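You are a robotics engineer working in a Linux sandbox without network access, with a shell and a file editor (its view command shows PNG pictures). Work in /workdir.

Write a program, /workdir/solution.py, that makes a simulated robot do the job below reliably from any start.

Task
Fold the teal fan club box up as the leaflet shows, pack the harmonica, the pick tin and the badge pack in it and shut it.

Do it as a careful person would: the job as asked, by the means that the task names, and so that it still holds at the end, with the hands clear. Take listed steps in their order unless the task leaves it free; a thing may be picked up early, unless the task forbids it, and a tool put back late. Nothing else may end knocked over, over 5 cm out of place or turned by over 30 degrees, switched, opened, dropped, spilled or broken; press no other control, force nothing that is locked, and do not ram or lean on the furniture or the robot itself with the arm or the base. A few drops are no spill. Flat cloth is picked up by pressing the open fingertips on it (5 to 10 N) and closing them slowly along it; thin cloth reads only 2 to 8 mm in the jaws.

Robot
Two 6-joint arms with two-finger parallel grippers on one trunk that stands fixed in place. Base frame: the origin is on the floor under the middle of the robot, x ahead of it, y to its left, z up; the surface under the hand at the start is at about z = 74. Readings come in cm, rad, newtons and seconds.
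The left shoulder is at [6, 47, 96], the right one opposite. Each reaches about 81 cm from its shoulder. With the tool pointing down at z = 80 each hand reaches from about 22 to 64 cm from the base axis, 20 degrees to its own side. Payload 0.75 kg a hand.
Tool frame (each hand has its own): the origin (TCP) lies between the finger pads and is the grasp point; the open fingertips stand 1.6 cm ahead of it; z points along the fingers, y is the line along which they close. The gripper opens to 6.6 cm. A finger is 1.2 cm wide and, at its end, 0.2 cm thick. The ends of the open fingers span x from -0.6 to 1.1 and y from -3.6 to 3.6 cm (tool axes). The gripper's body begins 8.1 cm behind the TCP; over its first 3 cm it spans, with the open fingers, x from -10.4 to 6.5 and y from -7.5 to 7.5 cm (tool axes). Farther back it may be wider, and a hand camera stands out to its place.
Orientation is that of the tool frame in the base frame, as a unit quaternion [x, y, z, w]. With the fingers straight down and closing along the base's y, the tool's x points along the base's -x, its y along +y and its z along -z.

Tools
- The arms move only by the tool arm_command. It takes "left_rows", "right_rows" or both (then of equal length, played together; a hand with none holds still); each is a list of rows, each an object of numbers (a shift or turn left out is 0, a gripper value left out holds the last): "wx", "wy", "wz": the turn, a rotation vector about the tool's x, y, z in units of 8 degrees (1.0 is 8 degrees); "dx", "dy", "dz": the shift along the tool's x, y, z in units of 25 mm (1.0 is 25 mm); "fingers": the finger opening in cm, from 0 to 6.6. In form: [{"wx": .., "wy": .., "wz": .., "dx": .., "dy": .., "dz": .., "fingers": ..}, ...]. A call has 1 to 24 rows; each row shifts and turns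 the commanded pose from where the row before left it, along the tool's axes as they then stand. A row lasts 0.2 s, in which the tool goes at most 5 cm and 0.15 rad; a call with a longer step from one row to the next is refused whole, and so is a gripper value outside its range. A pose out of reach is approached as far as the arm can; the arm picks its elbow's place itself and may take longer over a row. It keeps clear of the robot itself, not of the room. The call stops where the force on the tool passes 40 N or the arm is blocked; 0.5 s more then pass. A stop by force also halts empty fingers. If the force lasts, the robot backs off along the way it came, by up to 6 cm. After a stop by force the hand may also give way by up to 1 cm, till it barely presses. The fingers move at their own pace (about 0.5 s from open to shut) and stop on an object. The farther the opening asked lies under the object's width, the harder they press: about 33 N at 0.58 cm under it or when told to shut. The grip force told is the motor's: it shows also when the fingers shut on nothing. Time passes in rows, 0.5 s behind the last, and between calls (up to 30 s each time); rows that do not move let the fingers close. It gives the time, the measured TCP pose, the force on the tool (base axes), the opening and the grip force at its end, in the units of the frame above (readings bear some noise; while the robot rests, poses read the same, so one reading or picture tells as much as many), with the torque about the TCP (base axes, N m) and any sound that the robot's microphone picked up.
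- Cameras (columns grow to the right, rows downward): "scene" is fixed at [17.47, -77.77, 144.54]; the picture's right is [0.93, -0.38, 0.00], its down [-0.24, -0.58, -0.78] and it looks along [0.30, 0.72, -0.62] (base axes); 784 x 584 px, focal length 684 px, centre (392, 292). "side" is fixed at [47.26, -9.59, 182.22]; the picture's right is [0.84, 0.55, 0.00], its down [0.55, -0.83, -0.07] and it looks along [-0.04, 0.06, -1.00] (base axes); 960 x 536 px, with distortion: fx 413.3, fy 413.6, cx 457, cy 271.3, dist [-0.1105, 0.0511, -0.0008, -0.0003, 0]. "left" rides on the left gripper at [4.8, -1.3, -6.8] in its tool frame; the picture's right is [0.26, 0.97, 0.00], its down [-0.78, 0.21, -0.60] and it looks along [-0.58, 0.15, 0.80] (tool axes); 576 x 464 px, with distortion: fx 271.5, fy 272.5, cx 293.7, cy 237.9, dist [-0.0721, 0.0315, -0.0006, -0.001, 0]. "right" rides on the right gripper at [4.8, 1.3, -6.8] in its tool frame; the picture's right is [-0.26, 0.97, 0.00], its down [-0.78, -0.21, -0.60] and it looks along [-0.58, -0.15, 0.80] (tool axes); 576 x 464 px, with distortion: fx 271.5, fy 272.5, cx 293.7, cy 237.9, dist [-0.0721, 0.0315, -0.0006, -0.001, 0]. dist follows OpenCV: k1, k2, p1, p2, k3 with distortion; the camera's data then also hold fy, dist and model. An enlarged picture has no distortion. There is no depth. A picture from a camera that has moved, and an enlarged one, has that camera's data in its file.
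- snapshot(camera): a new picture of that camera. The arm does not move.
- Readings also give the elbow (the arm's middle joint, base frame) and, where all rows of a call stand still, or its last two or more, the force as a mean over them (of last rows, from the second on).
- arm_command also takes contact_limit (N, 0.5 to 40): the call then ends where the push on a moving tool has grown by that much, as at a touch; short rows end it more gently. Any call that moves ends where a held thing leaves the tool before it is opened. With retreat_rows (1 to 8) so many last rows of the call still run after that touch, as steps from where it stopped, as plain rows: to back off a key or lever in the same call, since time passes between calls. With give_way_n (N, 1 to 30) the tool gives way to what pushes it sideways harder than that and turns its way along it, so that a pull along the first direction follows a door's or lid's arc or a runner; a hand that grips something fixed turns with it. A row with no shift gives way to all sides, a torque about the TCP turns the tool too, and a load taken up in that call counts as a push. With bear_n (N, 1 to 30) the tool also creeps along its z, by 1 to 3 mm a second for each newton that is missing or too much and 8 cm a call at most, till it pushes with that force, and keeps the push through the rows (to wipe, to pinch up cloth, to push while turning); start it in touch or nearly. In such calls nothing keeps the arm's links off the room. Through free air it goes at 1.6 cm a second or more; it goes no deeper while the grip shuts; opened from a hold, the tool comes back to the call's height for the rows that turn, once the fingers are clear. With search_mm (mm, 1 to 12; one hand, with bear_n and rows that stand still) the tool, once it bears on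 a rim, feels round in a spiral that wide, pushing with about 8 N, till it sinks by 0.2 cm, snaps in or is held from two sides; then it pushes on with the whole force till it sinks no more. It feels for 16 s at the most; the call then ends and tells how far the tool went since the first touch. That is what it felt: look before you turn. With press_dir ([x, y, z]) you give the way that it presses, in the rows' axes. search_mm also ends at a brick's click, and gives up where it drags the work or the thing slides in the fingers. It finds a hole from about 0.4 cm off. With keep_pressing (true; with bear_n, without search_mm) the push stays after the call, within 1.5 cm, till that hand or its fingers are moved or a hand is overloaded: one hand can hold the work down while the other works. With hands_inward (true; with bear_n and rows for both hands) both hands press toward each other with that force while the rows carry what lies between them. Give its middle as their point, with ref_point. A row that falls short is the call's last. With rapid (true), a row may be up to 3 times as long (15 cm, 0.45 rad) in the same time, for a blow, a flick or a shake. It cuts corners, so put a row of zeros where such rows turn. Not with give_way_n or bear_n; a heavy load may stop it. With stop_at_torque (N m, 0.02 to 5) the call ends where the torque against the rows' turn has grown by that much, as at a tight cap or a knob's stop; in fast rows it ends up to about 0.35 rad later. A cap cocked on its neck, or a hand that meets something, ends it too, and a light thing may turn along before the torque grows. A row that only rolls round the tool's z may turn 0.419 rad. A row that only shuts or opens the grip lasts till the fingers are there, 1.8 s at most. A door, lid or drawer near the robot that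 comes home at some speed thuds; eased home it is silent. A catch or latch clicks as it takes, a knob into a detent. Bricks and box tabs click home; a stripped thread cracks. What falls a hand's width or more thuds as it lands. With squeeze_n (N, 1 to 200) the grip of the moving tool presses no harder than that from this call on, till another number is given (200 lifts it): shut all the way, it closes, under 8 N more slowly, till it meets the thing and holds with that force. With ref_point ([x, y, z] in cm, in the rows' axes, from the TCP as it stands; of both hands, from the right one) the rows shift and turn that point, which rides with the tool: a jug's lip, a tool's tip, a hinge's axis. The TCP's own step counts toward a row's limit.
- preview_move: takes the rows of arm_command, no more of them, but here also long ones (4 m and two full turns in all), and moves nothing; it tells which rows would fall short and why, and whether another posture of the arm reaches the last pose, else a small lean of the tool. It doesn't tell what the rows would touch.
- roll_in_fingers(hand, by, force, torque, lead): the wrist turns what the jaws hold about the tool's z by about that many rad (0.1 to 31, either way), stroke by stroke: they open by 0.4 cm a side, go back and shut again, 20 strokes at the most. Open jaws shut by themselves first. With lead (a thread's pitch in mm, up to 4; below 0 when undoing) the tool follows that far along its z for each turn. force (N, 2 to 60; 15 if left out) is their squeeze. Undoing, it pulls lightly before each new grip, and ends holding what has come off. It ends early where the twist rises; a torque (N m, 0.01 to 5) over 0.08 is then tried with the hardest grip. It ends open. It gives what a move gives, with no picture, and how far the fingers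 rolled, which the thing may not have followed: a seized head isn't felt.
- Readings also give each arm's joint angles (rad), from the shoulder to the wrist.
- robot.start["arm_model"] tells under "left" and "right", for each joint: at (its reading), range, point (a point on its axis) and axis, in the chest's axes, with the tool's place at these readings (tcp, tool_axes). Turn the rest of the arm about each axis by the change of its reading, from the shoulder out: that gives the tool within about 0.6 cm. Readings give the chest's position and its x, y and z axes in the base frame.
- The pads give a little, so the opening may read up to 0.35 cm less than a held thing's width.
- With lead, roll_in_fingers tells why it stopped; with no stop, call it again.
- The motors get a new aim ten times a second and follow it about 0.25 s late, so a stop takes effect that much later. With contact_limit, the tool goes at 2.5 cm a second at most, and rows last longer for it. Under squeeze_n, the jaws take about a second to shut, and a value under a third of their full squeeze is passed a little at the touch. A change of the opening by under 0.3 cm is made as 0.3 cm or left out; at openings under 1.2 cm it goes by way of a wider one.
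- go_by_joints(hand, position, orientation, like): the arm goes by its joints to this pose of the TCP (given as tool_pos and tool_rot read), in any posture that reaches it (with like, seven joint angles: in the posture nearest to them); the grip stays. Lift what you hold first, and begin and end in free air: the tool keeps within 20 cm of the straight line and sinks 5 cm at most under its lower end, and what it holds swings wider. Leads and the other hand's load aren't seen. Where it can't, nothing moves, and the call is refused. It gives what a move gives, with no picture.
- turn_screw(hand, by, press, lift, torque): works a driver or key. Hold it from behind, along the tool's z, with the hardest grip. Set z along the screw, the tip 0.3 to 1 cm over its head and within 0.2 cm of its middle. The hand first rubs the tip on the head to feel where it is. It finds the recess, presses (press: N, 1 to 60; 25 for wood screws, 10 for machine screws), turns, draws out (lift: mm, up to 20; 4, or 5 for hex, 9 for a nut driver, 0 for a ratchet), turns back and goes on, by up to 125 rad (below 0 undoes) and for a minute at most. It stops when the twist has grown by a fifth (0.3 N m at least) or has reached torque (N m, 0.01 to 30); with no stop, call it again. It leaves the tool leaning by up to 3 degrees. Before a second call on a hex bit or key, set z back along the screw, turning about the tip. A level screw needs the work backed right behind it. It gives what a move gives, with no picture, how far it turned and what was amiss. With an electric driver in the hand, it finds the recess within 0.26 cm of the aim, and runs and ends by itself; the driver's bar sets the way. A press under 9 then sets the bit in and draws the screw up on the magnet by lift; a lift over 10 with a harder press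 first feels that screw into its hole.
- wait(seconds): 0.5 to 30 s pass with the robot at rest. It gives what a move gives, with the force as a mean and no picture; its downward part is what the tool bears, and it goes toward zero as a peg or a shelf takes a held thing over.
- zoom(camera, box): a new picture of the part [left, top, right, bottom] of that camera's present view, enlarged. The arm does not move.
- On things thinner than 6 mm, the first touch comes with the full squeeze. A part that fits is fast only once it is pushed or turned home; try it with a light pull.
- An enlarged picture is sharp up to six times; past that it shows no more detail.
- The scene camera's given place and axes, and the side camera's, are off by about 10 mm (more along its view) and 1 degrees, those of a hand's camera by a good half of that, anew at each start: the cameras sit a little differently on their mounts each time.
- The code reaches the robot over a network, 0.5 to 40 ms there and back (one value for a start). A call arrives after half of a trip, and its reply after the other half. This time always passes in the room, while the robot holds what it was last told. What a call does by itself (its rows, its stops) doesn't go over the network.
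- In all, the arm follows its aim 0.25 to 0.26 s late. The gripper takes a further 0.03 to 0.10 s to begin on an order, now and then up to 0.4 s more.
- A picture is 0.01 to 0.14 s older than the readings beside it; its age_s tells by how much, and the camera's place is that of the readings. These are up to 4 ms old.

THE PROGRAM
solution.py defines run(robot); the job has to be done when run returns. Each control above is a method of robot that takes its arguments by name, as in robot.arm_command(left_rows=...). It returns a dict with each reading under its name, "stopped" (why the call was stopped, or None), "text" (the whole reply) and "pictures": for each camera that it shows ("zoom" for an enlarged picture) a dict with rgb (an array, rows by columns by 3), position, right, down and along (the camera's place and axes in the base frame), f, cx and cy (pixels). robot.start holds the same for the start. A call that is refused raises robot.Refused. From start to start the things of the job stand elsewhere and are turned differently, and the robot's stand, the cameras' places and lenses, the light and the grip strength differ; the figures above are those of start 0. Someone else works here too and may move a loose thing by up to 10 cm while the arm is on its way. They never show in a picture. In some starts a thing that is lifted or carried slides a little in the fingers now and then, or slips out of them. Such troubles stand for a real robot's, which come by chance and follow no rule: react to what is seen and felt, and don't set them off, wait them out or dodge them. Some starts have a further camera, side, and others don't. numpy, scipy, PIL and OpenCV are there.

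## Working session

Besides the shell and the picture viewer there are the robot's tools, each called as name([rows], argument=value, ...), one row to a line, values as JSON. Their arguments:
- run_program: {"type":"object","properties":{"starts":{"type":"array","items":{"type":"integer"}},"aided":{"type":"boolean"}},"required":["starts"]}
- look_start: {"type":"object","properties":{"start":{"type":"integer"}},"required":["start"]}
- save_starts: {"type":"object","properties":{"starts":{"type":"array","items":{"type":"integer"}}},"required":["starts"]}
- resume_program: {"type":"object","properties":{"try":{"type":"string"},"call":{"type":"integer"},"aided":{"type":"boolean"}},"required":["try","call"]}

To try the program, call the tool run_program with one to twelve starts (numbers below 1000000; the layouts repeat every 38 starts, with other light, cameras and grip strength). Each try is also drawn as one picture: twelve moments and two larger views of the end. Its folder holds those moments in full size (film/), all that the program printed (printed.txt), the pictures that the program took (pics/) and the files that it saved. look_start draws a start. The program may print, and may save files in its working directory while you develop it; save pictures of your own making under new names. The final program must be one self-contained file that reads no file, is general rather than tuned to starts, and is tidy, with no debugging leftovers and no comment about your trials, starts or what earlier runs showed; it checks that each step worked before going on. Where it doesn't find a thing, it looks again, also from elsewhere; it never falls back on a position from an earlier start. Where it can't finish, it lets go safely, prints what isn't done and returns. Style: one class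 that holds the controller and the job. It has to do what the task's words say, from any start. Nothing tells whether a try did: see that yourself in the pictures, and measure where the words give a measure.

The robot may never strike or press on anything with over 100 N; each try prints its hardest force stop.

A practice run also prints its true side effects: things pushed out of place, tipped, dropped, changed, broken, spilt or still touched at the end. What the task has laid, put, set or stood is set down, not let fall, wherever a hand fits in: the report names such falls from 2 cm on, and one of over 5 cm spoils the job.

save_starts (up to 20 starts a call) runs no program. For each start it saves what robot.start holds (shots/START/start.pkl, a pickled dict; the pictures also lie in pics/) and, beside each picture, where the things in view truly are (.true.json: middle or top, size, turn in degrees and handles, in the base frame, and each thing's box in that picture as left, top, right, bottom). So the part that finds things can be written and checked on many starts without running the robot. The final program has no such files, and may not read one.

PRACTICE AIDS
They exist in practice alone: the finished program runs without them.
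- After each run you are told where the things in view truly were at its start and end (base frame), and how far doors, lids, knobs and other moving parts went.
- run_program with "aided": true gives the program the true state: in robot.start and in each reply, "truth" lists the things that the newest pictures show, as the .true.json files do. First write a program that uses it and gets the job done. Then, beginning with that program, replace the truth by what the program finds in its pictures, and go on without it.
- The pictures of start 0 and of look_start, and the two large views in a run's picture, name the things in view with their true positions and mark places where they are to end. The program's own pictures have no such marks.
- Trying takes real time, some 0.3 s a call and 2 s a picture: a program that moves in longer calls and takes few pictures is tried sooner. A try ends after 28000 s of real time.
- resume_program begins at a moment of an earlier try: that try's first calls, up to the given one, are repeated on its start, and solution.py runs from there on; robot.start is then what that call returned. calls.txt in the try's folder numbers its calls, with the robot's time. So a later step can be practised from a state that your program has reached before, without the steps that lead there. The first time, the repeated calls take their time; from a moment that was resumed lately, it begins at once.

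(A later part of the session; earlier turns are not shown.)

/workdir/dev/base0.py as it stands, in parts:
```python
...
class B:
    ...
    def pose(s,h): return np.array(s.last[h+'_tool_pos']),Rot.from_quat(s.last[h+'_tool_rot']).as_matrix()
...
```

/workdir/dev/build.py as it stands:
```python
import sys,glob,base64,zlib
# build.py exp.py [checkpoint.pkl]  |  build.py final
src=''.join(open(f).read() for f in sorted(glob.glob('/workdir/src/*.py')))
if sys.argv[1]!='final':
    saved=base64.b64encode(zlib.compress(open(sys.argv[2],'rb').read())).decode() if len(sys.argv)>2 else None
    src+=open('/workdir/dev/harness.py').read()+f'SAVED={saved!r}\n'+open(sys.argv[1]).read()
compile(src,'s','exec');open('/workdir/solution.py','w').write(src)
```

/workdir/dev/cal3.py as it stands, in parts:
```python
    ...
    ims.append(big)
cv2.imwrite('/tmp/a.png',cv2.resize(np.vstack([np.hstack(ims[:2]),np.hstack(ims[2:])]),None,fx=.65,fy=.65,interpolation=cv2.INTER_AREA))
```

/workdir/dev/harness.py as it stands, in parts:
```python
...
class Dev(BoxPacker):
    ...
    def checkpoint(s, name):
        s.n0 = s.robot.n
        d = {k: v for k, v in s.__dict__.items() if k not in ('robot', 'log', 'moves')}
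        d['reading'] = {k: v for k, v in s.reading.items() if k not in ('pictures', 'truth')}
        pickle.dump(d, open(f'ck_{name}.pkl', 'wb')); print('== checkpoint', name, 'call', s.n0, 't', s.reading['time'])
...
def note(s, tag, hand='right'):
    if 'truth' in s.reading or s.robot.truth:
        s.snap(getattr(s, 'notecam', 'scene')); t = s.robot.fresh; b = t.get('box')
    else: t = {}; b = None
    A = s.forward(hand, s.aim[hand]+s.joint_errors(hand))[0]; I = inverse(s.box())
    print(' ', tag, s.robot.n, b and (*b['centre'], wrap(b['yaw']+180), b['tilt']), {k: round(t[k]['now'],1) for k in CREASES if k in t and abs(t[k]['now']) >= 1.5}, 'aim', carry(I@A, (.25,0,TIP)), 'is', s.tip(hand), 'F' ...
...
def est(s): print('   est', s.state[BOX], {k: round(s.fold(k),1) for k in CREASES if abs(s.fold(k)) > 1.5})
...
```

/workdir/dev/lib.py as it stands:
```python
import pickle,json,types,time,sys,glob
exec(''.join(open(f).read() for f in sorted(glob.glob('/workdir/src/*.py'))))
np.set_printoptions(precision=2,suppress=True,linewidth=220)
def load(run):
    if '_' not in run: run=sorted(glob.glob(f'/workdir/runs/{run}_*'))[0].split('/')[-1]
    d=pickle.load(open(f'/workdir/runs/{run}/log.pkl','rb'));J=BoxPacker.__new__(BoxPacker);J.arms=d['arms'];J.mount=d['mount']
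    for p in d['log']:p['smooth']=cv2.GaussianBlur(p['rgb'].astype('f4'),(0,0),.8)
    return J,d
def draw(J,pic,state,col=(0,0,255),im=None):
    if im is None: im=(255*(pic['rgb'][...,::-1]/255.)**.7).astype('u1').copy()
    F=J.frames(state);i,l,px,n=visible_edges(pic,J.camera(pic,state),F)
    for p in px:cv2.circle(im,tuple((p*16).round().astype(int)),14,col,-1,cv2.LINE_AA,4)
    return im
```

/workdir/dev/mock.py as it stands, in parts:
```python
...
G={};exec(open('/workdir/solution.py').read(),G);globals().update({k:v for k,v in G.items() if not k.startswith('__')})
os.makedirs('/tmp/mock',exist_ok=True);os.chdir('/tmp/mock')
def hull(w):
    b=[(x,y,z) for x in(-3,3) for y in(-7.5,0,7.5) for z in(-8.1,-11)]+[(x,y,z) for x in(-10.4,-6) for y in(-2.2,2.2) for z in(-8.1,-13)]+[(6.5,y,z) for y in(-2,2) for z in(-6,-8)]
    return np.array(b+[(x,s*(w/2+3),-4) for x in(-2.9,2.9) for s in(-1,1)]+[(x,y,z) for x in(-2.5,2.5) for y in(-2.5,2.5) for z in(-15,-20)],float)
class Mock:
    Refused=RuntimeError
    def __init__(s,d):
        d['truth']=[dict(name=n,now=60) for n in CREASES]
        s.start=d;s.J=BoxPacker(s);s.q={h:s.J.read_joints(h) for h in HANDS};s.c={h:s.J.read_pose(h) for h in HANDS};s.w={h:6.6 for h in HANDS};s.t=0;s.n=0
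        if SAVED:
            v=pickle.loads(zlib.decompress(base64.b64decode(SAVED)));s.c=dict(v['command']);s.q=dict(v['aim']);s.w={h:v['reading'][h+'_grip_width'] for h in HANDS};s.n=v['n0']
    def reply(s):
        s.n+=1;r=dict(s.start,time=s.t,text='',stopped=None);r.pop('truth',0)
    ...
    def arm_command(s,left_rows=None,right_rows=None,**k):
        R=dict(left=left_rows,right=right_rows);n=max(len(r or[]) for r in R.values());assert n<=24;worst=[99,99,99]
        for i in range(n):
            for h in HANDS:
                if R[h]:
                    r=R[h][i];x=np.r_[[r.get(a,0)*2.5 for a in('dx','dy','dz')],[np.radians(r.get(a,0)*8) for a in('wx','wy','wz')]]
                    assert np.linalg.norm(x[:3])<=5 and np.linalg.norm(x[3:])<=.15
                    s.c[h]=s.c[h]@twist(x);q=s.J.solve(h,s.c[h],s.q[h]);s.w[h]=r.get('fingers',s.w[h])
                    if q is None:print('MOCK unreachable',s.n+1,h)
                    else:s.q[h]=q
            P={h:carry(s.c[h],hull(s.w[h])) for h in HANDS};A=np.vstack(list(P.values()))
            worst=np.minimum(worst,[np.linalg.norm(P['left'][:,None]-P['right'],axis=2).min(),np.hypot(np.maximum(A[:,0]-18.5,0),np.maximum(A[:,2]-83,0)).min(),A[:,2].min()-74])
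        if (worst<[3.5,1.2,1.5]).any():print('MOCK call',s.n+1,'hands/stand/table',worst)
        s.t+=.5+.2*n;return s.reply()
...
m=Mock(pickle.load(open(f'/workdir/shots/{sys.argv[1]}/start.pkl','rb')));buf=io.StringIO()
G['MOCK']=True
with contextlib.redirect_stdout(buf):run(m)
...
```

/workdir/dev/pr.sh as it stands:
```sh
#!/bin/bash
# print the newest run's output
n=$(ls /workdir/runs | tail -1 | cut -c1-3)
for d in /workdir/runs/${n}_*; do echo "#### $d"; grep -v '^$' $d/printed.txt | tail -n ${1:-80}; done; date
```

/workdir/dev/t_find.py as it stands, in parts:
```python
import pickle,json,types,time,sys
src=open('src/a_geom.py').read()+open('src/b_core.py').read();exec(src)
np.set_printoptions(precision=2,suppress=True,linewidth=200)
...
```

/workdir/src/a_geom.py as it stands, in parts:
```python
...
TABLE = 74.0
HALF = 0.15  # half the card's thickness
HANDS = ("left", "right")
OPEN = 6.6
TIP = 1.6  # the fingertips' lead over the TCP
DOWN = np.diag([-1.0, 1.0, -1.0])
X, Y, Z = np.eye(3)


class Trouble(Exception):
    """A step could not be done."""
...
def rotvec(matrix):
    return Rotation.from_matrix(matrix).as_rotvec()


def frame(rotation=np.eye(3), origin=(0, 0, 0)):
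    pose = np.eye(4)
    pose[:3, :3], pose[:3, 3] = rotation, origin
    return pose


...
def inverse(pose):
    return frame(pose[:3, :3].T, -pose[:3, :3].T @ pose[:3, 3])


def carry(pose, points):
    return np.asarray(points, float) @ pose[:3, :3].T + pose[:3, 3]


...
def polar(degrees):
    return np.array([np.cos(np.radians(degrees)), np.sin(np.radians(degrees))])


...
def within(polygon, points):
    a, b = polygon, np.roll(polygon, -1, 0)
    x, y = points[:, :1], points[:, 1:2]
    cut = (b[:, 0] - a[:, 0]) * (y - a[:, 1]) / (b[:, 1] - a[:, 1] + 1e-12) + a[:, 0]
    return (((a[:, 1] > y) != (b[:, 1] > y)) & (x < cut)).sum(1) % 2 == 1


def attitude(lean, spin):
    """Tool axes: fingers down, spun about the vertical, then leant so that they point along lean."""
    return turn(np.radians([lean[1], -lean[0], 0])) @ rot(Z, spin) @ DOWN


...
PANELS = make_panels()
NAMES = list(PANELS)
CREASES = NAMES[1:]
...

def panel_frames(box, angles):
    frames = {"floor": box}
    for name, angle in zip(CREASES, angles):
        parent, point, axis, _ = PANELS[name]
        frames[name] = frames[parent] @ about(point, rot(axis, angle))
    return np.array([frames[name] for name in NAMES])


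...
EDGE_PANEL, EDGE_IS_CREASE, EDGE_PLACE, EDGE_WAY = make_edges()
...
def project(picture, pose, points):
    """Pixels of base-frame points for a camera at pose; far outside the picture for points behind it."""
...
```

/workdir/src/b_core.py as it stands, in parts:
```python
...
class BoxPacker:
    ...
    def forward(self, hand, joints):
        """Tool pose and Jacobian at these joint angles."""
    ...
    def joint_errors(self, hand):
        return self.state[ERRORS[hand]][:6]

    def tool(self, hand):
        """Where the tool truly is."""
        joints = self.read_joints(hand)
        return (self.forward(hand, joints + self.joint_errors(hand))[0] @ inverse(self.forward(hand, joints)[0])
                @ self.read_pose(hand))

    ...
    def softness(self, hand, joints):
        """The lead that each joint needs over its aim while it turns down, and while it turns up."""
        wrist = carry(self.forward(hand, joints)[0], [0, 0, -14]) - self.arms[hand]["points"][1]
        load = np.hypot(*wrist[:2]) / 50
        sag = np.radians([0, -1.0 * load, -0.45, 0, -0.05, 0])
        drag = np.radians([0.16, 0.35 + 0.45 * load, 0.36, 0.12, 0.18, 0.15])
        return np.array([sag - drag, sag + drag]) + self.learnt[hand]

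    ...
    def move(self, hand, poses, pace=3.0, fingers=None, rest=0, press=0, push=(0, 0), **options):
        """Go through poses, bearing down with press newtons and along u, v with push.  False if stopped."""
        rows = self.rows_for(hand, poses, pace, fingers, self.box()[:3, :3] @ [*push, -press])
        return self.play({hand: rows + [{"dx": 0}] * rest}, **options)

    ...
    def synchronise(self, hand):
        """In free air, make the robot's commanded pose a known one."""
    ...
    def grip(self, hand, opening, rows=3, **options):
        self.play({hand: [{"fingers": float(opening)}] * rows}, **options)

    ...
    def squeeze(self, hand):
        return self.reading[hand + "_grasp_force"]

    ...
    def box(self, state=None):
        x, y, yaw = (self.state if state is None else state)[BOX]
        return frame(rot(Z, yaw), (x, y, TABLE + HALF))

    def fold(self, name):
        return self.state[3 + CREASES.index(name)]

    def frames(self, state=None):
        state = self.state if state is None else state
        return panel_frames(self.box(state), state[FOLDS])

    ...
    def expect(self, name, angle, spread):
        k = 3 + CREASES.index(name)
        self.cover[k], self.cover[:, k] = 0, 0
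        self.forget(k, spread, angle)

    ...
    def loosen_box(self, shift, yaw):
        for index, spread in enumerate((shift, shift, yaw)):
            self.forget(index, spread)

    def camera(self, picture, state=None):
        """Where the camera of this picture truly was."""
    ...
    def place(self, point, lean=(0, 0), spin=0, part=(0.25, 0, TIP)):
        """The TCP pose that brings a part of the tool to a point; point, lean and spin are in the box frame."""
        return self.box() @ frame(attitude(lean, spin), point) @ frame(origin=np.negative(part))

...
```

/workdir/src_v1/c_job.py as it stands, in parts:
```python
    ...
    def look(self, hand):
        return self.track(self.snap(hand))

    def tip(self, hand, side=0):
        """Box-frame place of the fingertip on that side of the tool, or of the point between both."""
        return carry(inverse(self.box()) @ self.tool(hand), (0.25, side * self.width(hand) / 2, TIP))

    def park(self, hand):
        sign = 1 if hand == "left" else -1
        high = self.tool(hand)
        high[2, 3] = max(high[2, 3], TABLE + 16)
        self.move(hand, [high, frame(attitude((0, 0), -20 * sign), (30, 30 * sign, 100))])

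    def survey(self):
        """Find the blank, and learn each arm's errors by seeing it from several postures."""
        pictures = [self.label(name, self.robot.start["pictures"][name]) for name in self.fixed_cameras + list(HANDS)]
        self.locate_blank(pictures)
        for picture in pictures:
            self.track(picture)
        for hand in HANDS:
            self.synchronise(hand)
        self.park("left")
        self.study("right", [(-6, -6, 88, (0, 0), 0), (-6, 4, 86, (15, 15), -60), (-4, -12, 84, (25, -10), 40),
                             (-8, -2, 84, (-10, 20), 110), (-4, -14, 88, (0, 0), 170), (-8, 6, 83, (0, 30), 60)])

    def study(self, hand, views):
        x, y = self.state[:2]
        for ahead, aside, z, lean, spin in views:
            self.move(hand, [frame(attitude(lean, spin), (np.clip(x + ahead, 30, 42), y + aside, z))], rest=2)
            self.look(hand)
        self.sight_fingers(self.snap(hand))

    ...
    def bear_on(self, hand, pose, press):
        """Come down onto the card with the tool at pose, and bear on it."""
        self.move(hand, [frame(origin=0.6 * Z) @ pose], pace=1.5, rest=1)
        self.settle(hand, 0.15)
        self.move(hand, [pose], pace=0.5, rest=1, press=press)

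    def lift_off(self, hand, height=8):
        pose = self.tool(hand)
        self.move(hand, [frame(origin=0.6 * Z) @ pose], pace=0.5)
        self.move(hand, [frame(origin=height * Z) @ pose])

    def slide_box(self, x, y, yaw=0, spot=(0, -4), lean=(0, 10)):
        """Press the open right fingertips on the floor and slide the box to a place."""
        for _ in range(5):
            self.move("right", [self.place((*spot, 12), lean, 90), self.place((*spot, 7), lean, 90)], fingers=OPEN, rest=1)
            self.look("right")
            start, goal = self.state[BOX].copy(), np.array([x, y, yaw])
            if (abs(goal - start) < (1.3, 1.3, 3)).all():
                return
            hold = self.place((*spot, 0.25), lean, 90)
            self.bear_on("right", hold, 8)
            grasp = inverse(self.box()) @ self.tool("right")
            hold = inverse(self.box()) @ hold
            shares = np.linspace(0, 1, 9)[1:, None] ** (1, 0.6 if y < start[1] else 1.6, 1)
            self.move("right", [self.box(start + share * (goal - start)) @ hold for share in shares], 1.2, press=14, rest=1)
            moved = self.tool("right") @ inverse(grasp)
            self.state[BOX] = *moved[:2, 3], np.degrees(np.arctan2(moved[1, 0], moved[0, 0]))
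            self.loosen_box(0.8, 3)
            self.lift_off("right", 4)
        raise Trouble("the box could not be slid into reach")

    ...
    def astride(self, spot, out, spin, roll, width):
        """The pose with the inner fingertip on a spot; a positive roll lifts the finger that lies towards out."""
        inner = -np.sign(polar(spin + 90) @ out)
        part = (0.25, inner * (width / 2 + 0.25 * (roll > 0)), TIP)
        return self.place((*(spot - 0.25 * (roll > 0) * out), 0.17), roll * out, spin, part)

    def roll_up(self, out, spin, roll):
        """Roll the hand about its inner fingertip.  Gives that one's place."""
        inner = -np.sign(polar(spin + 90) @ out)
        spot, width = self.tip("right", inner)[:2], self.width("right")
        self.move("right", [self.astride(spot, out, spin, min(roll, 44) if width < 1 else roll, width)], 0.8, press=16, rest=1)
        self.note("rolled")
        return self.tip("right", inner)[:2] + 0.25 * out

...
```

```bash
cd /workdir && python3 - <<'E'
s=open('src/c_job.py').read()
i=s.index("    def roll_up(")
s=s[:i]+'''    def land_astride(self, spot, out, spin, tilt):
        self.hop("right", frame(origin=4 * Z) @ self.astride(spot, out, spin, tilt, OPEN), OPEN)
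        self.look("right")
        self.bear_on("right", self.astride(spot, out, spin, tilt, OPEN), 10)

    def pinch_and_roll(self, out, spin, opening, squeeze, roll):
        """Shut the jaws on a panel's edge and roll about the inner fingertip.  Gives that one's place."""
        inner = -np.sign(polar(spin + 90) @ out)
        self.grip("right", opening, 7, squeeze_n=squeeze)
        self.note("closed")
        spot, width = self.tip("right", inner)[:2], self.width("right")
        self.move("right", [self.astride(spot, out, spin, 0, width)], 0.8, press=18, push=-4 * out)
        self.grip("right", opening, 2, squeeze_n=squeeze + 3)
        self.move("right", [self.astride(spot, out, spin, roll, width)], 0.8, press=18, push=-4 * out)
        self.note("rolled")
        return self.tip("right", inner)[:2] + 0.25 * out

    def roll_back(self, spot, out, spin, roll):
        """Let the panel spring back, and stand open astride it again."""
        width = self.width("right")
        self.move("right", [self.astride(spot, out, spin, roll / 2, width)], 1.2, press=10)
        wide = min(OPEN, width + 1.5)
        self.move("right", [self.astride(spot, out, spin, roll / 2 - 4, wide), self.astride(spot, out, spin, 0, wide)],
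                  1.2, wide, press=9)
        self.note("rest")

    def ratchet(self, name, crease, out, spin, span, goal):
        """With the right hand alone, work a panel up off the table till it rests at goal degrees or more."""
        for tilt in (-2.2, -2.8, -1.7, -2.2, -3.4, -2.2, -1.2, -2.8, -2.2, -4):
            angle = self.fold(name)
            self.land_astride(crease - (OPEN - span - 0.5) * out, out, spin, tilt * (angle < 4))
            while angle < goal:
                roll = 24 if angle < 6 else 45
                spot = self.pinch_and_roll(out, spin, (span - 0.5) * (angle < 6), 6 if angle < 25 else 12, roll)
                width = self.width("right")
                if self.squeeze("right") < 2 or width < 0.12:
                    break
                angle = springback(roll + (82 if width < 1 else max(angle + 6, np.degrees(np.arccos(min(1, width / span))))))
                self.roll_back(spot, out, spin, roll)
            self.grip("right", OPEN)
            self.loosen_box(1.2, 3)
            self.expect(name, angle, 12)
            self.lift_off("right")
            self.synchronise("right")
            self.inspect("right", 0.5 * crease, spin)
            self.note("lifted")
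            if self.fold(name) > goal - 3:
                return
        raise Trouble(f"the {name} panel could not be raised")

    def raise_side(self, name):
        out = np.array([SIGN[name], 0.0])
        self.ratchet(name, 8.15 * out, out, 90, 5.0, 60)

    # ------------------------------------------------------------ folding with both hands

    def hold_down(self, hand, spot, lean, spin, opening=0, press=16):
        """Pin the box to the table with the fingertips."""
        self.hop(hand, self.place((*spot, 6), lean, spin), opening)
        self.look(hand)
        self.bear_on(hand, self.place((*spot, 0.25), lean, spin), press)

    def touching(self, name, angles, point, depth, lean, spin, side, opening, face=-1):
        """The pose in which a finger (side 0: both, shut), depth behind its tip, touches a point of a panel."""
        state = self.state.copy()
        for crease, angle in angles.items():
            state[3 + CREASES.index(crease)] = angle
        panel = inverse(self.box()) @ self.frames(state)[NAMES.index(name)]
        normal = attitude(lean, spin).T @ panel[:3, 2] * -face
        corners = np.array([(0.3 + a * (0.5 + 0.37 * t), sign * (opening / 2 + b), TIP - t) for t in (0, depth)
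                            for a in (-1, 1) for b in (0.1 * t, 0.2 + 0.44 * t) for sign in ([side] if side else (-1, 1))])
        middle = corners[len(corners) // 2:].mean(0)
        part = middle + ((corners - middle) @ normal).max() * normal
        return self.place(carry(panel, (*point, face * HALF)), lean, spin, part)

    def fold_ear(self, side, end):
        """Push an ear round with one finger; a back ear is then pinched flat against its side."""
        name, sign = f"{side} {end} ear", SIGN[side]
        point, lean = (sign * 12.9, SIGN[end] * 11.7), (0, 18 if end == "front" else 8)
        goal, top = (50, 120) if end == "front" else (82, 140)
        for _ in range(3):
            def at(angle, opening=OPEN):
                return self.touching(name, {name: angle}, point, 2.0, lean, -90, -sign, opening)

            first = self.fold(name) - 18
            self.hop("right", frame(origin=5 * Z) @ at(first), OPEN)
            self.look("right")
            self.move("right", [at(first)], 1.5)
            self.move("right", [at(angle) for angle in np.linspace(first, top, 10)[1:]], 1.0, rest=1)
            self.note("pushed")
            if end == "back":
                self.move("right", [at(top, 3.4)], 0.4, 3.4, squeeze_n=15)
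                self.note("narrow")
                self.move("right", [at(165, 1.2)], 0.4, 1.2, 2)
                self.note("pinched")
                self.move("right", [at(top, 4.5)], 0.6, 4.5)
            opening = self.width("right")
            self.move("right", [at(angle, opening) for angle in np.linspace(top, goal, 4)[1:]], 1.5)
            self.lift_off("right", 7)
            self.loosen_box(0.3, 1.5)
            self.expect(name, goal + 8, 12)
            self.expect(side, self.fold(side), 3)
            self.inspect("right", (sign * 5, SIGN[end] * 8 + 4), -90)
            self.note("ear")
            self.est()
            if self.fold(name) > goal:
                return
        raise Trouble(f"the {name} does not stay folded in")
'''
s=s.replace('''    def survey(self):''','''    def hop(self, hand, pose, fingers=None, height=9):
        """Go to a pose by way of a height (of the fingertips) that is clear of the box."""
        way = [self.tool(hand), pose.copy()]
        if np.linalg.norm(way[0][:2, 3] - pose[:2, 3]) < 1 and abs(rotvec(way[0][:3, :3] @ pose[:3, :3].T)).max() < 0.1:
            way = []
        for point in way:
            point[2, 3] = max(point[2, 3], TABLE + height + TIP)
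        self.move(hand, way + [pose], fingers=fingers, rest=1)

    def inspect(self, hand, spot, spin, lean=(0, 0), height=11):
        self.hop(hand, self.place((*spot, height), lean, spin))
        return self.look(hand)

    def survey(self):''')
s=s.replace('''            self.move("right", [self.place((*spot, 12), lean, 90), self.place((*spot, 7), lean, 90)], fingers=OPEN, rest=1)
''','''            self.hop("right", self.place((*spot, 7), lean, 90), OPEN)
''')
s=s.replace('''    def study(self, hand, views):
        x, y = self.state[:2]
        for ahead, aside, z, lean, spin in views:
            self.move(hand, [frame(attitude(lean, spin), (np.clip(x + ahead, 30, 42), y + aside, z))], rest=2)''','''    def study(self, hand, views):
        x, y = self.state[:2]
        for ahead, aside, z, lean, spin in views:
            self.move(hand, [frame(attitude(lean, spin), (np.clip(x + ahead, 30, 42), y + aside, z))], fingers=OPEN, rest=2)''')
open('src/c_job.py','w').write(s)
s=open('src/a_geom.py').read()
s=s.replace("X, Y, Z = np.eye(3)\n","X, Y, Z = np.eye(3)\nSIGN = {\"far\": 1, \"near\": -1, \"front\": 1, \"back\": -1}\n")
s=s.replace("def panel_frames(",'''def springback(angle):
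    """The angle at which a crease comes to rest after being bent that far."""
    return max(0, 0.6 * (angle - 15))


def panel_frames(''')
open('src/a_geom.py','w').write(s)

s=open('dev/mock.py').read()
i=s.index("def hull(");k=s.index("class Mock")
s=s[:i]+'''from scipy.spatial import cKDTree
def cub(x,y,z):
    g=[np.linspace(a,b,int(abs(b-a)/1.)+2) for a,b in(x,y,z)];p=np.stack(np.meshgrid(*g),-1).reshape(-1,3)
    return p[np.any([(p[:,k]==g[k][0])|(p[:,k]==g[k][-1]) for k in range(3)],0)]
BODY=np.vstack([cub((-3,3),(-7.5,7.5),(-8.1,-11)),cub((-10.4,-3),(-2.5,2.5),(-8.1,-13)),cub((3,6.5),(-3,3),(-6,-10)),cub((-3,3),(-3,3),(-11,-22))])
def hull(w):
    f=[(0.3+a*(.5+.37*t),sg*(w/2+b*(.2+.44*t)),TIP-t) for t in np.arange(0,8,1.) for a in(-1,0,1) for b in(0,1) for sg in(-1,1)]
    return np.vstack([BODY,f])
CARD=[]
for k,n in enumerate(NAMES):
    g=np.stack(np.meshgrid(np.arange(-14,14,.5),np.arange(-35,20,.5)),-1).reshape(-1,2);g=np.vstack([g[within(PANELS[n][3],g)],EDGE_PLACE[EDGE_PANEL==k,:2]]);CARD.append(np.c_[g,0*g[:,0]])
JOB=[]
_i=G['Dev'].__init__
def init(s,*a): JOB.append(s);_i(s,*a)
G['Dev'].__init__=init
G['Dev'].squeeze=lambda s,h:5
G['Dev'].width=lambda s,h:max(.3,s.reading[h+'_grip_width'])
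G['Dev'].note=lambda s,t,h='right':setattr(m,'tag',t)
'''+s[k:]
s=s.replace("worst=[99,99,99]","worst=[99,99,99,99,99];C=cKDTree(np.vstack([carry(f,c) for f,c in zip(JOB[0].frames(),CARD)]))")
s=s.replace("P={h:carry(s.c[h],hull(s.w[h])) for h in HANDS};A=np.vstack(list(P.values()))","T={h:s.J.forward(h,s.q[h]-s.J.softness(h,s.q[h]).mean(0)+JOB[0].joint_errors(h))[0] for h in HANDS};P={h:carry(T[h],hull(s.w[h])) for h in HANDS};A=np.vstack(list(P.values()));B=np.vstack([p[:len(BODY)] for p in P.values()])")
s=s.replace("np.linalg.norm(P['left'][:,None]-P['right'],axis=2).min()","cKDTree(P['left']).query(P['right'],distance_upper_bound=6)[0].min()").replace("A[:,2].min()-74])","B[:,2].min()-74,C.query(B,distance_upper_bound=6)[0].min(),np.r_[A[A[:,1]>7,2],99].min()-76.9])")
s=s.replace("if (worst<[3.5,1.2,1.5]).any():print('MOCK call',s.n+1,'hands/stand/table',worst)","if (worst<[2.5,1.2,1.2,1.2,1.2]).any():print('MOCK call',s.n+1,'after',getattr(s,'tag',''),'hands/stand/table/card/items',worst)")
s=s.replace("s.n=v['n0']","s.n=v['n0']")
open('dev/mock.py','w').write(s)
E
cat > dev/e7.py <<'E'
LEFT=[(-8,22,90,(5,-10),-50),(-4,20,87,(25,-20),20),(-8,18,86,(0,-35),-100),(-8,20,88,(15,-15),-170),(-8,16,85,(30,-25),-50)]
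def experiment(j):
    j.raise_side('far');j.est()
    j.slide_box(40,-21);j.note('slid');j.est()
    j.raise_side('near');j.est()
    j.checkpoint('sides')
    j.park('right');j.study('left',LEFT)
    j.hold_down('left',(0,16),(10,-30),0);j.note('hold','left')
    j.checkpoint('hold')
    for end in('front','back'):
        for side in('far','near'): j.fold_ear(side,end)
    j.checkpoint('ears')
E
python3 dev/build.py dev/e7.py runs/020_start2/ck_slid.pkl; python3 dev/mock.py 2
```

```text
MOCK call 53 after closed hands/stand/table/card/items [99.    7.64  0.59  0.49 20.96]
MOCK call 86 after closed hands/stand/table/card/items [99.    2.46  1.08  0.93 20.96]
MOCK call 88 after rolled hands/stand/table/card/items [99.    0.93  6.56 99.   20.96]
MOCK call 89 after rest hands/stand/table/card/items [99.    0.93  7.53 99.   20.96]
== checkpoint sides call 94 t 68.5
MOCK call 113 after lifted hands/stand/table/card/items [99.   12.22  1.68  3.43 -0.92]
== checkpoint hold call 113 t 97.30000000000001
MOCK call 114 after hold hands/stand/table/card/items [99.   12.22  1.68  3.43 -0.92]
MOCK call 116 after hold hands/stand/table/card/items [99.   12.22  1.68  3.43 -0.92]
MOCK call 117 after hold hands/stand/table/card/items [ 5.69 12.22  1.68  3.43 -0.92]
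MOCK call 118 after pushed hands/stand/table/card/items [ 5.22 12.22  1.68  3.43 -0.92]
MOCK call 119 after pushed hands/stand/table/card/items [ 5.32 12.22  1.68  3.43 -0.92]
MOCK call 120 after pushed hands/stand/table/card/items [99.   12.22  1.68  3.43 -0.92]
MOCK call 121 after pushed hands/stand/table/card/items [ 3.52 12.22  1.68  3.43 -0.92]
MOCK call 123 after ear hands/stand/table/card/items [ 3.2   0.23  1.68  3.43 -0.92]
MOCK call 125 after ear hands/stand/table/card/items [ 4.99  0.    1.68  3.43 -0.92]
MOCK call 126 after ear hands/stand/table/card/items [ 2.48  0.    1.68  3.43 -0.92]
MOCK call 127 after pushed hands/stand/table/card/items [ 2.43  2.26  1.68  3.43 -0.92]
MOCK call 128 after pushed hands/stand/table/card/items [ 2.39  2.38  1.68  3.43 -0.92]
MOCK call 129 after pushed hands/stand/table/card/items [ 3.03  3.49  1.68  3.43 -0.92]
MOCK call 130 after pushed hands/stand/table/card/items [ 2.98  5.83  1.68  3.43 -0.92]
MOCK call 132 after ear hands/stand/table/card/items [ 3.04 12.22  1.68  3.43 -0.92]
MOCK call 134 after ear hands/stand/table/card/items [99.   12.22  1.68  3.43 -0.92]
MOCK call 135 after ear hands/stand/table/card/items [99.   12.22  1.68  3.43 -0.92]
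MOCK call 136 after pushed hands/stand/table/card/items [99.   12.22  1.68  3.43 -0.92]
MOCK call 137 after narrow hands/stand/table/card/items [99.   12.22  1.68  3.43 -0.92]
MOCK call 138 after pinched hands/stand/table/card/items [99.   12.22  1.68  3.43 -0.92]
MOCK call 139 after pinched hands/stand/table/card/items [99.   12.22  1.68  3.43 -0.92]
MOCK call 140 after pinched hands/stand/table/card/items [99.   12.22  1.68  3.43 -0.92]
MOCK call 141 after pinched hands/stand/table/card/items [99.   12.22  1.68  3.43 -0.92]
MOCK call 142 after pinched hands/stand/table/card/items [99.   12.22  1.68  3.43 -0.92]
MOCK call 144 after ear hands/stand/table/card/items [99.    0.5   1.68  3.43 -0.92]
MOCK call 146 after ear hands/stand/table/card/items [99.    0.    1.68  3.43 -0.92]
MOCK call 147 after ear hands/stand/table/card/items [99.    0.    1.68  3.43 -0.92]
MOCK call 148 after pushed hands/stand/table/card/items [99.    5.19  1.68  3.43 -0.92]
MOCK call 149 after narrow hands/stand/table/card/items [99.    5.88  1.68  3.43 -0.92]
MOCK call 150 after pinched hands/stand/table/card/items [99.    5.73  1.68  3.43 -0.92]
MOCK call 151 after pinched hands/stand/table/card/items [99.    5.43  1.68  3.43 -0.92]
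MOCK call 152 after pinched hands/stand/table/card/items [99.    5.67  1.68  3.43 -0.92]
MOCK call 153 after pinched hands/stand/table/card/items [99.    7.27  1.68  3.43 -0.92]
MOCK call 154 after pinched hands/stand/table/card/items [99.    9.56  1.68  3.43 -0.92]
== checkpoint ears call 155 t 155.0999999999999
ok 155 155
```

```bash
cd /workdir && python3 - <<'E'
s=open('dev/mock.py').read()
s=s.replace("G['MOCK']=True","G['MOCK']=True;G['STIFFNESS']=G['STIFFNESS']*1e6")
s=s.replace("if (worst<[2.5,1.2,1.2,1.2,1.2]).any():print(","bad=np.where(worst<[2.3,1.2,1.2,1.2,1.2],worst.round(1),9);new=(bad!=getattr(s,'bad',9)).any() and (bad<9).any();s.bad=bad\n        if new:print(")
open('dev/mock.py','w').write(s)
s=open('src/c_job.py').read()
i=s.index("    def fold_ear(")
s=s[:i]+'''    def fold_ear(self, side, end):
        """Push an ear round with the fingers; a back ear is then pinched flat against its side."""
        name, sign = f"{side} {end} ear", SIGN[side]
        point, lean = (sign * 12.9, SIGN[end] * 11.7), (0, 18 if end == "front" else 8)
        goal = 50 if end == "front" else 82

        def at(angle, opening=0):
            return self.touching(name, {name: angle}, point, 2.0, lean, -90, -sign * (opening > 0), opening)

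        def arc(first, last, opening=0):
            return [at(angle, opening) for angle in np.linspace(first, last, int(abs(last - first) / 15) + 2)[1:]]

        for _ in range(3):
            first = self.fold(name) - 18
            self.hop("right", frame(origin=5 * Z) @ at(first), 0)
            self.look("right")
            self.move("right", [at(first)], 1.5)
            if end == "front":
                self.move("right", arc(first, 120), 1.0, rest=1)
                self.note("pushed")
                self.move("right", arc(120, goal - 5), 1.5)
            else:
                middle = max(first, 45)
                self.move("right", arc(first, middle), 1.0)
                self.move("right", [at(middle + 15, OPEN)], 1.2, OPEN)
                self.move("right", arc(middle + 15, 140, OPEN), 1.0)
                self.note("pushed")
                self.move("right", [at(140, 4.5)], 0.6, 4.5, squeeze_n=15)
                self.note("narrow")
                self.move("right", [at(165, 1.4)], 0.5, 1.4, 2)
                self.note("pinched")
                self.move("right", [at(140, OPEN)] + arc(140, goal, OPEN), 1.2, OPEN)
            self.lift_off("right", 7)
            self.loosen_box(0.3, 1.5)
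            self.expect(name, goal + 8, 12)
            self.expect(side, self.fold(side), 3)
            self.inspect("right", (sign * 5, 9 if end == "front" else -4), -90, (0, 12))
            self.note("ear")
            self.est()
            if self.fold(name) > goal:
                return
        raise Trouble(f"the {name} does not stay folded in")
'''
open('src/c_job.py','w').write(s)
E
sed -i 's/(0,16),(10,-30)/(0,16),(10,-26)/' dev/e7.py
python3 dev/build.py dev/e7.py runs/020_start2/ck_slid.pkl; python3 dev/mock.py 2
```

```text
== checkpoint sides call 94 t 67.89999999999999
== checkpoint hold call 114 t 97.4
MOCK call 118 after hold hands/stand/table/card/items [ 1.46 13.51  4.85  3.57  4.98]
MOCK call 119 after pushed hands/stand/table/card/items [ 1.57 13.51  4.85  3.72  4.98]
MOCK call 124 after ear hands/stand/table/card/items [2.24 5.5  4.85 4.85 4.98]
MOCK call 127 after ear hands/stand/table/card/items [0.3  2.35 4.85 2.67 4.98]
MOCK call 128 after pushed hands/stand/table/card/items [0.1  5.25 4.85 3.73 4.98]
MOCK call 129 after pushed hands/stand/table/card/items [1.33 5.18 4.85 4.21 4.98]
MOCK call 130 after pushed hands/stand/table/card/items [1.   7.13 4.85 4.85 4.98]
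== checkpoint ears call 158 t 155.39999999999986
ok 158 155
```

```bash
cd /workdir && sed -i 's/(0, 18 if end == "front" else 8)/(0, 27 if end == "front" else 8)/' src/c_job.py && sed -i 's/(0,16),(10,-26)/(0,17),(10,-30)/' dev/e7.py && python3 dev/build.py dev/e7.py runs/020_start2/ck_slid.pkl; python3 dev/mock.py 2
```

```text
== checkpoint sides call 94 t 67.89999999999999
== checkpoint hold call 113 t 96.7
MOCK call 116 after hold hands/stand/table/card/items [99.   13.43  4.31  0.42  1.54]
MOCK call 125 after ear hands/stand/table/card/items [5.2  1.43 4.31 0.36 1.54]
MOCK call 126 after ear hands/stand/table/card/items [1.2  2.19 4.31 0.68 1.54]
MOCK call 127 after pushed hands/stand/table/card/items [1.15 5.06 4.31 1.76 1.54]
MOCK call 128 after pushed hands/stand/table/card/items [1.86 5.04 4.31 2.52 1.54]
== checkpoint ears call 157 t 155.29999999999987
ok 157 155
```

```bash
cd /workdir && sed -i 's/(0, 27 if end == "front" else 8)/(0, 21 if end == "front" else 8)/' src/c_job.py && python3 - <<'E'
s=open('/workdir/dev/e7.py').read()
i=s.index("    j.hold_down")
s=s[:i]+'''    j.checkpoint('hold')
    for side in('far','near'):
        j.hold_down('left',(-5.5*SIGN[side],16.5),(10+5*(side=='near'),-27),0);j.note('hold','left')
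        for end in('front','back'): j.fold_ear(side,end)
        j.lift_off('left')
    j.checkpoint('ears')
'''
open('/workdir/dev/e7.py','w').write(s)
E
python3 dev/build.py dev/e7.py runs/020_start2/ck_slid.pkl; python3 dev/mock.py 2
```

```text
== checkpoint sides call 94 t 67.89999999999999
== checkpoint hold call 106 t 88.49999999999999
== checkpoint ears call 169 t 167.39999999999992
ok 169 167
```

resume_program(try="020_start2", call=35, aided=true)

```text
start 2: the program ran to its end; ended at 289 s after 195 calls; force stops 0; side effects: none; picture: runs/025_start2/film.png
truly, at the start (base frame, cm): teal fan club box middle [39.8, -9.8, 74.1], turned 174.0 degrees; harmonica middle [49.1, 19.6, 75.8], turned 95.0 degrees; teal fan club box inside top [39.8, -9.9, 74.3], turned 174.0 degrees; pick tin middle [41.1, 18.8, 75.8], turned 95.0 degrees; badge pack middle [31.6, 18.0, 75.9], turned 95.0 degrees; teal fan club box right side middle [29.2, -8.7, 74.1], turned to -0.0 degrees (shut 90.0, open 0.0); teal fan club box right front ear middle [30.3, 2.5, 74.1], turned to -0.0 degrees (shut 90.0, open 0.0); teal fan club box right back ear middle [28.1, -19.8, 74.1], turned to 0.0 degrees (shut 90.0, open 0.0); picking board middle [39.6, 18.7, 74.4], turned 95.0 degrees; teal fan club box front wall middle [40.9, 1.3, 74.1], turned to -0.0 degrees (shut 90.0, open 0.0); teal fan club box back wall middle [38.7, -20.9, 74.1], turned to -0.0 degrees (shut 90.0, open 0.0); teal fan club box wall top middle [41.2, 4.2, 74.1], turned to -0.0 degrees (shut 90.0, open 0.0); teal fan club box inner wall middle [41.5, 7.0, 74.1], turned to 0.0 degrees (shut 90.0, open 0.0); teal fan club box left side middle [50.4, -10.8, 74.1], turned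 to -0.0 degrees (shut 90.0, open 0.0); teal fan club box right lid wing middle [28.0, -30.9, 74.1], turned to 0.0 degrees (shut 90.0, open 0.0); teal fan club box left front ear middle [51.5, 0.4, 74.1], turned to -0.0 degrees (shut 90.0, open 0.0)
truly, at the end (base frame, cm): teal fan club box middle [38.2, -22.8, 74.2], turned -177.0 degrees; harmonica middle [49.1, 19.6, 75.8], turned 95.0 degrees; teal fan club box inside top [38.2, -22.9, 74.3], turned -177.0 degrees; pick tin middle [41.1, 18.8, 75.8], turned 95.0 degrees; badge pack middle [31.6, 18.0, 75.9], turned 95.0 degrees; teal fan club box right side middle [29.0, -23.3, 76.4], turned to 64.3 degrees (shut 90.0, open 0.0); teal fan club box left front ear middle [46.4, -11.0, 76.6], turned to 5.6 degrees (shut 90.0, open 0.0); teal fan club box inner wall middle [37.2, -6.0, 74.1], turned to 0.4 degrees (shut 90.0, open 0.0); teal fan club box wall top middle [37.3, -8.8, 74.2], turned to -0.2 degrees (shut 90.0, open 0.0); teal fan club box right back ear middle [29.7, -34.4, 76.4], turned to 1.3 degrees (shut 90.0, open 0.0); teal fan club box front wall middle [37.5, -11.6, 74.2], turned to -0.1 degrees (shut 90.0, open 0.0); teal fan club box back wall middle [38.9, -33.9, 74.2], turned to -0.1 degrees (shut 90.0, open 0.0); teal fan club box right front ear middle [28.3, -12.1, 76.4], turned to -0.2 degrees (shut 90.0, open 0.0); teal fan club box left side middle [47.4, -22.2, 76.4], turned to 65.1 degrees (shut 90.0, open 0.0); teal fan club box left back ear middle [48.0, -33.3, 76.4], turned to 0.0 degrees (shut 90.0, open 0.0); teal fan club box right lid wing middle [29.9, -45.5, 74.2], turned to 0.5 degrees (shut 90.0, open 0.0)
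truly, parts that move: teal fan club box right side turns from 90 (shut) to 0 (open) degrees: -0 at the start, -0 to 120.4 on the way, 64.3 at the end; teal fan club box right front ear turns from 90 (shut) to 0 (open) degrees: -0 at the start, -0.2 to 12.6 on the way, -0.2 at the end; teal fan club box right back ear turns from 90 (shut) to 0 (open) degrees: 0 at the start, 0 to 7.9 on the way, 1.3 at the end; teal fan club box front wall turns from 90 (shut) to 0 (open) degrees: -0 at the start, -0.6 to 1 on the way, -0.1 at the end; teal fan club box back wall turns from 90 (shut) to 0 (open) degrees: -0 at the start, -1.2 to 0.4 on the way, -0.1 at the end; teal fan club box wall top turns from 90 (shut) to 0 (open) degrees: -0 at the start, -0.6 to -0 on the way, -0.2 at the end; teal fan club box inner wall turns from 90 (shut) to 0 (open) degrees: 0 at the start, 0 to 0.7 on the way, 0.4 at the end; teal fan club box left side turns from 90 (shut) to 0 (open) degrees: -0 at the start, -0 to 123.6 on the way, 65.1 at the end
```

```bash
cd /workdir && dev/pr.sh | sed 's/np.float64//g' | cut -c1-230
```

```text
#### /workdir/runs/025_start2
  closed 44 (35.4, -20.1, 74.1, 0.0, 0) {} aim [10.35 -0.    0.04] is [10.16 -0.29 -0.09] F [-3. -3. 14.] w 6.22 4.7
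  rolled 48 (35.1, -20.2, 74.1, -1.0, 0) {'far': 32.8} aim [ 9.87 -0.26  1.54] is [ 9.58 -0.31  1.35] F [ 8.  3. 11.] w 5.77 5.8
  rest 51 (34.8, -20.2, 74.1, 0.0, 0) {'far': 11.1} aim [10.49 -0.3   0.17] is [10.16 -0.26  0.05] F [-7. -4. 13.] w 6.59 0.7
  closed 53 (35.1, -20.1, 74.1, 0.0, 0) {'far': 11.2} aim [10.49 -0.3   0.17] is [10.06 -0.14  0.02] F [-4. -1. 15.] w 5.7 5.9
  rolled 57 (34.2, -20.0, 74.1, -1.0, 0) {'far': 55.9} aim [ 9.16 -0.16  2.36] is [ 8.81 -0.2   1.88] F [ 7.  4. 14.] w 4.62 8.1
  rest 60 (34.0, -20.1, 74.1, -1.0, 0) {'far': 24.5} aim [10.48 -0.19  0.17] is [10.14 -0.18  0.04] F [-7. -4. 12.] w 6.22 1.2
  closed 62 (34.6, -20.2, 74.1, -1.0, 0) {'far': 23.3} aim [10.48 -0.19  0.17] is [9.79 0.22 0.01] F [-4. -1. 15.] w 4.29 9.9
  rolled 66 (34.4, -20.1, 74.1, -1.0, 0) {'far': 71.8} aim [9.08 0.22 1.86] is [8.75 0.34 1.86] F [ 2. -1. 22.] w 3.89 13.1
  rest 69 (34.5, -20.3, 74.1, 0.0, 0) {'far': 34.2} aim [10.32  0.36  0.17] is [9.93 0.32 0.03] F [-8. -4. 12.] w 5.44 1.2
  closed 71 (35.2, -20.1, 74.1, 0.0, 0) {'far': 47.2} aim [10.32  0.36  0.17] is [9.77 0.46 0.03] F [-6. -2. 14.] w 3.07 7.5
  rolled 75 (35.3, -20.2, 74.1, -1.0, 0) {'far': 123.6} aim [9.25 0.46 1.43] is [8.28 0.53 0.33] F [ 4.  4. 15.] w 0.48 15.8
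  rest 78 (35.3, -20.2, 74.1, 0.0, 0) {'far': 65.5} aim [9.35 0.53 0.17] is [9.12 0.55 0.03] F [-8. -4. 12.] w 2.0 1.8
  lifted 85 (34.1, -20.5, 74.1, 1.0, 0) {'far': 65.2} aim [ 5.13  0.28 11.  ] is [ 5.06  0.38 10.99] F [ 6.  6. -1.] w 6.55 0.0
   est [ 35.06 -20.51   0.75] {'far': (65.5)}
  slid 95 (38.3, -20.1, 74.1, 1.0, 0) {'far': 64.7} aim [-0.13 -4.08  7.  ] is [-0.22 -4.09  6.81] F [-0. -0. -4.] w 6.55 0.0
   est [ 39.27 -19.97   0.67] {'far': (65.3)}
  closed 101 (38.3, -20.1, 74.1, 1.0, 0) {'far': 64.6} aim [-10.35  -0.     0.04] is [-10.17  -0.18   0.  ] F [-4. -5. 21.] w 5.96 6.4
  rolled 105 (38.4, -20.0, 74.1, 1.0, 0) {'near': 32.3, 'far': 64.6} aim [-9.89 -0.18  1.48] is [-9.77 -0.18  1.32] F [-7. -0. 20.] w 5.74 7.2
  rest 108 (38.7, -20.0, 74.1, 1.0, 0) {'near': 11.4, 'far': 64.6} aim [-10.7   -0.17   0.17] is [-10.48  -0.09   0.12] F [6. 5. 2.] w 6.59 0.0
  closed 110 (38.4, -20.0, 74.1, 1.0, 0) {'near': 11.7, 'far': 64.6} aim [-10.7   -0.17   0.17] is [-10.64  -0.18   0.13] F [2. 0. 1.] w 4.77 4.2
  rolled 114 (38.4, -20.0, 74.1, 1.0, 0) {'near': 56.7, 'far': 64.6} aim [-9.87 -0.17  2.03] is [-9.78 -0.21  1.88] F [-6. -1. 20.] w 4.62 7.1
  rest 117 (38.2, -20.1, 74.1, 1.0, 0) {'near': 25.4, 'far': 64.6} aim [-11.45  -0.2    0.17] is [-11.39  -0.22   0.14] F [2. 1. 7.] w 6.1 0.2
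  closed 119 (37.3, -20.0, 74.1, 2.0, 0) {'near': 25.8, 'far': 64.5} aim [-11.45  -0.2    0.17] is [-11.45  -0.16   0.17] F [1. 1. 6.] w 4.22 10.7
  rolled 123 (37.3, -20.0, 74.1, 2.0, 0) {'near': 74.1, 'far': 64.5} aim [-10.76  -0.14   1.84] is [-10.54  -0.17   1.95] F [-4.  1. 24.] w 3.66 13.4
  rest 126 (37.1, -20.0, 74.1, 2.0, 0) {'near': 33.7, 'far': 64.5} aim [-12.07  -0.16   0.17] is [-11.75  -0.28   0.15] F [4. 2. 4.] w 5.22 0.9
  closed 128 (36.4, -20.1, 74.1, 1.0, 0) {'near': 51.1, 'far': 64.5} aim [-12.07  -0.16   0.17] is [-11.63  -0.16   0.32] F [5. 2. 3.] w 2.74 6.5
  rolled 132 (36.0, -20.5, 74.2, 2.0, 1) {'near': 120.4, 'far': 64.3} aim [-11.15  -0.16   1.32] is [-10.69  -0.7    0.58] F [-4. -2.  9.] w 0.78 17.0
  rest 135 (36.0, -20.5, 74.1, 1.0, 0) {'near': 64.1, 'far': 64.3} aim [-11.8   -0.7    0.17] is [-11.57  -0.63   0.13] F [4. 4. 2.] w 2.29 0.7
  lifted 142 (36.4, -20.5, 74.1, 1.0, 0) {'near': 64.0, 'far': 64.2} aim [-2.21  0.59 11.  ] is [-2.4   0.56 10.87] F [-5. -4. -0.] w 6.59 0.0
   est [ 37.36 -20.48   0.49] {'near': (64.5), 'far': (65.0)}
== checkpoint sides call 142 t 185.7
== checkpoint hold call 154 t 207.4
  hold 163 (36.4, -20.6, 74.2, 0.0, 0) {'near': 64.0, 'far': 64.2} aim [-5.5  16.5   0.25] is [-5.57 16.72  0.3 ] F [-5. 12. 29.] w 0.0 21.1
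  pushed 168 (34.4, -21.5, 74.2, -6.0, 0) {'near': 63.9, 'far': 93.1, 'far front ear': 18.6} aim [6.76 8.82 4.03] is [6.86 9.26 4.28] F [ 9.  8. -2.] w 0.0 3.3
  ear 174 (34.4, -21.5, 74.2, -6.0, 0) {'near': 63.9, 'far': 65.4, 'far front ear': 5.6} aim [ 5.25  9.27 11.  ] is [ 5.44  9.46 10.89] F [ 7.  5. -2.] w 0.0 3.6
   est [ 37.1  -20.83   1.83] {'near': (64.5), 'far': (64.5), 'far front ear': (58.0)}
  pushed 181 (34.4, -21.5, 74.2, -6.0, 0) {'near': 63.8, 'far': 67.8, 'far front ear': 5.6} aim [10.99 -6.62  3.8 ] is [11.25 -6.98  3.64] F [-6. -3.  2.] w 6.55 0.1
  narrow 183 (34.4, -21.5, 74.2, -6.0, 0) {'near': 63.8, 'far': 67.2, 'far front ear': 5.6} aim [ 9.94 -6.62  3.8 ] is [10.26 -6.68  3.66] F [ 7.  2. -4.] w 4.51 0.0
  pinched 185 (34.4, -21.6, 74.2, -6.0, 0) {'near': 63.8, 'far': 65.5, 'far front ear': 5.6} aim [ 9.26 -5.29  3.38] is [ 9.27 -5.2   3.23] F [-1. -1.  2.] w 1.52 0.0
  ear 191 (34.2, -21.6, 74.2, -7.0, 0) {'near': 63.8, 'far': 65.4, 'far front ear': 5.6} aim [ 5.2  -3.53 11.  ] is [ 5.28 -3.5  10.98] F [ 6.  3. -2.] w 6.59 0.0
   est [ 37.   -21.17   0.4 ] {'near': (64.5), 'far': (64.5), 'far front ear': (58.0), 'far back ear': (90.0)}
  hold 200 (34.3, -21.7, 74.2, -7.0, 0) {'near': 63.8, 'far': 65.4, 'far front ear': 5.6} aim [ 5.5  16.5   0.25] is [ 5.52 16.46  0.41] F [-9. 12. 25.] w 0.0 21.3
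   NOTE call 203 right hand out of reach, approached as far as the arm can: row 4 (row 4: the arm would meet the robot's body; short by 0.3 cm and 0.0 rad)
   NOTE call 204 right hand out of reach, approached as far as the arm can: row 1 (row 1: the arm would meet the robot's body; short by 0.5 cm and 0.0 rad)
  pushed 205 (34.3, -21.8, 74.3, -7.0, 1) {'near': 55.3, 'far': 65.4, 'far front ear': 5.6} aim [-13.19  11.96   1.57] is [-13.17  12.01   1.58] F [-6. -2. 10.] w 0.0 5.5
  ear 211 (36.3, -22.6, 74.2, -1.0, 0) {'near': 64.3, 'far': 65.2, 'far front ear': 5.6} aim [-5.14  8.86 11.  ] is [-4.55  8.23 10.14] F [-4. -5.  1.] w 0.0 5.7
   est [ 36.87 -21.15  -1.25] {'near': (64.3), 'near front ear': (58.0), 'far': (65.6), 'far front ear': (26.6), 'far back ear': (90.0)}
  pushed 218 (36.3, -22.3, 74.2, -2.0, 0) {'near': 108.1, 'far': 65.2, 'far front ear': 5.6} aim [-11.04  -6.63   3.81] is [-10.85  -7.38   3.2 ] F [-5. -5.  4.] w 6.51 0.0
  narrow 220 (36.4, -22.3, 74.2, -2.0, 0) {'near': 107.8, 'far': 65.2, 'far front ear': 5.6} aim [-9.99 -6.63  3.81] is [-9.73 -7.32  3.12] F [-6. -3.  2.] w 4.48 0.1
  pinched 222 (36.4, -22.3, 74.2, -2.0, 0) {'near': 99.3, 'far': 65.2, 'far front ear': 5.6} aim [-9.3  -5.29  3.39] is [-9.12 -5.83  2.78] F [-5. -4.  3.] w 1.41 0.0
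  ear 228 (38.2, -22.8, 74.2, 3.0, 0) {'near': 64.3, 'far': 65.1, 'far front ear': 5.6} aim [-5. -4. 11.] is [-4.51 -4.49 10.36] F [-5. -3. -0.] w 6.55 0.0
   est [ 36.8  -21.24  -1.33] {'near': (64.0), 'near front ear': (58.0), 'near back ear': (90.0), 'far': (65.5), 'far front ear': (26.6), 'far back ear': (90.0)}
== checkpoint ears call 230 t 289.2
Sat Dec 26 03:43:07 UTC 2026
```

```bash
cd /workdir && cat > dev/show.py <<'E'
import sys;sys.path.insert(0,'/workdir/dev')
from lib import *
# show.py RUN calls... : logged pictures (scene ones cropped round the box), suffix d draws the estimate
J,d=load(sys.argv[1]);ims=[]
for a in sys.argv[2:]:
    p=min(d['log'],key=lambda p:abs(p['call']-int(a.rstrip('d'))))
    im=draw(J,p,p.get('after',p['state'])) if a.endswith('d') else (255*(p['rgb'][...,::-1]/255.)**.7).astype('u1')
    if p['camera'] in('scene','side'):
        c=project(p,J.camera(p,p['state']),carry(J.box(p['state']),[[0,0,4]]))[0];h=100 if p['camera']=='scene' else 70
        im=cv2.warpAffine(im,np.array([[232/h,0,288-232/h*c[0]],[0,232/h,232-232/h*c[1]]]),(576,464),flags=cv2.INTER_CUBIC)
    im=cv2.resize(im,(576,464));cv2.putText(im,f"{p['call']} {p['camera']}",(4,16),0,.6,(0,255,255),1);ims.append(im)
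n=2 if len(ims)<5 else 3
while len(ims)%n:ims.append(ims[0]*0)
W=np.vstack([np.hstack(ims[i:i+n]) for i in range(0,len(ims),n)])
cv2.imwrite('/tmp/a.png',W if n==2 else cv2.resize(W,None,fx=.8,fy=.8,interpolation=cv2.INTER_AREA))
E
python3 dev/show.py 025 165d 168 173d 218
```

```text
(no output)
```

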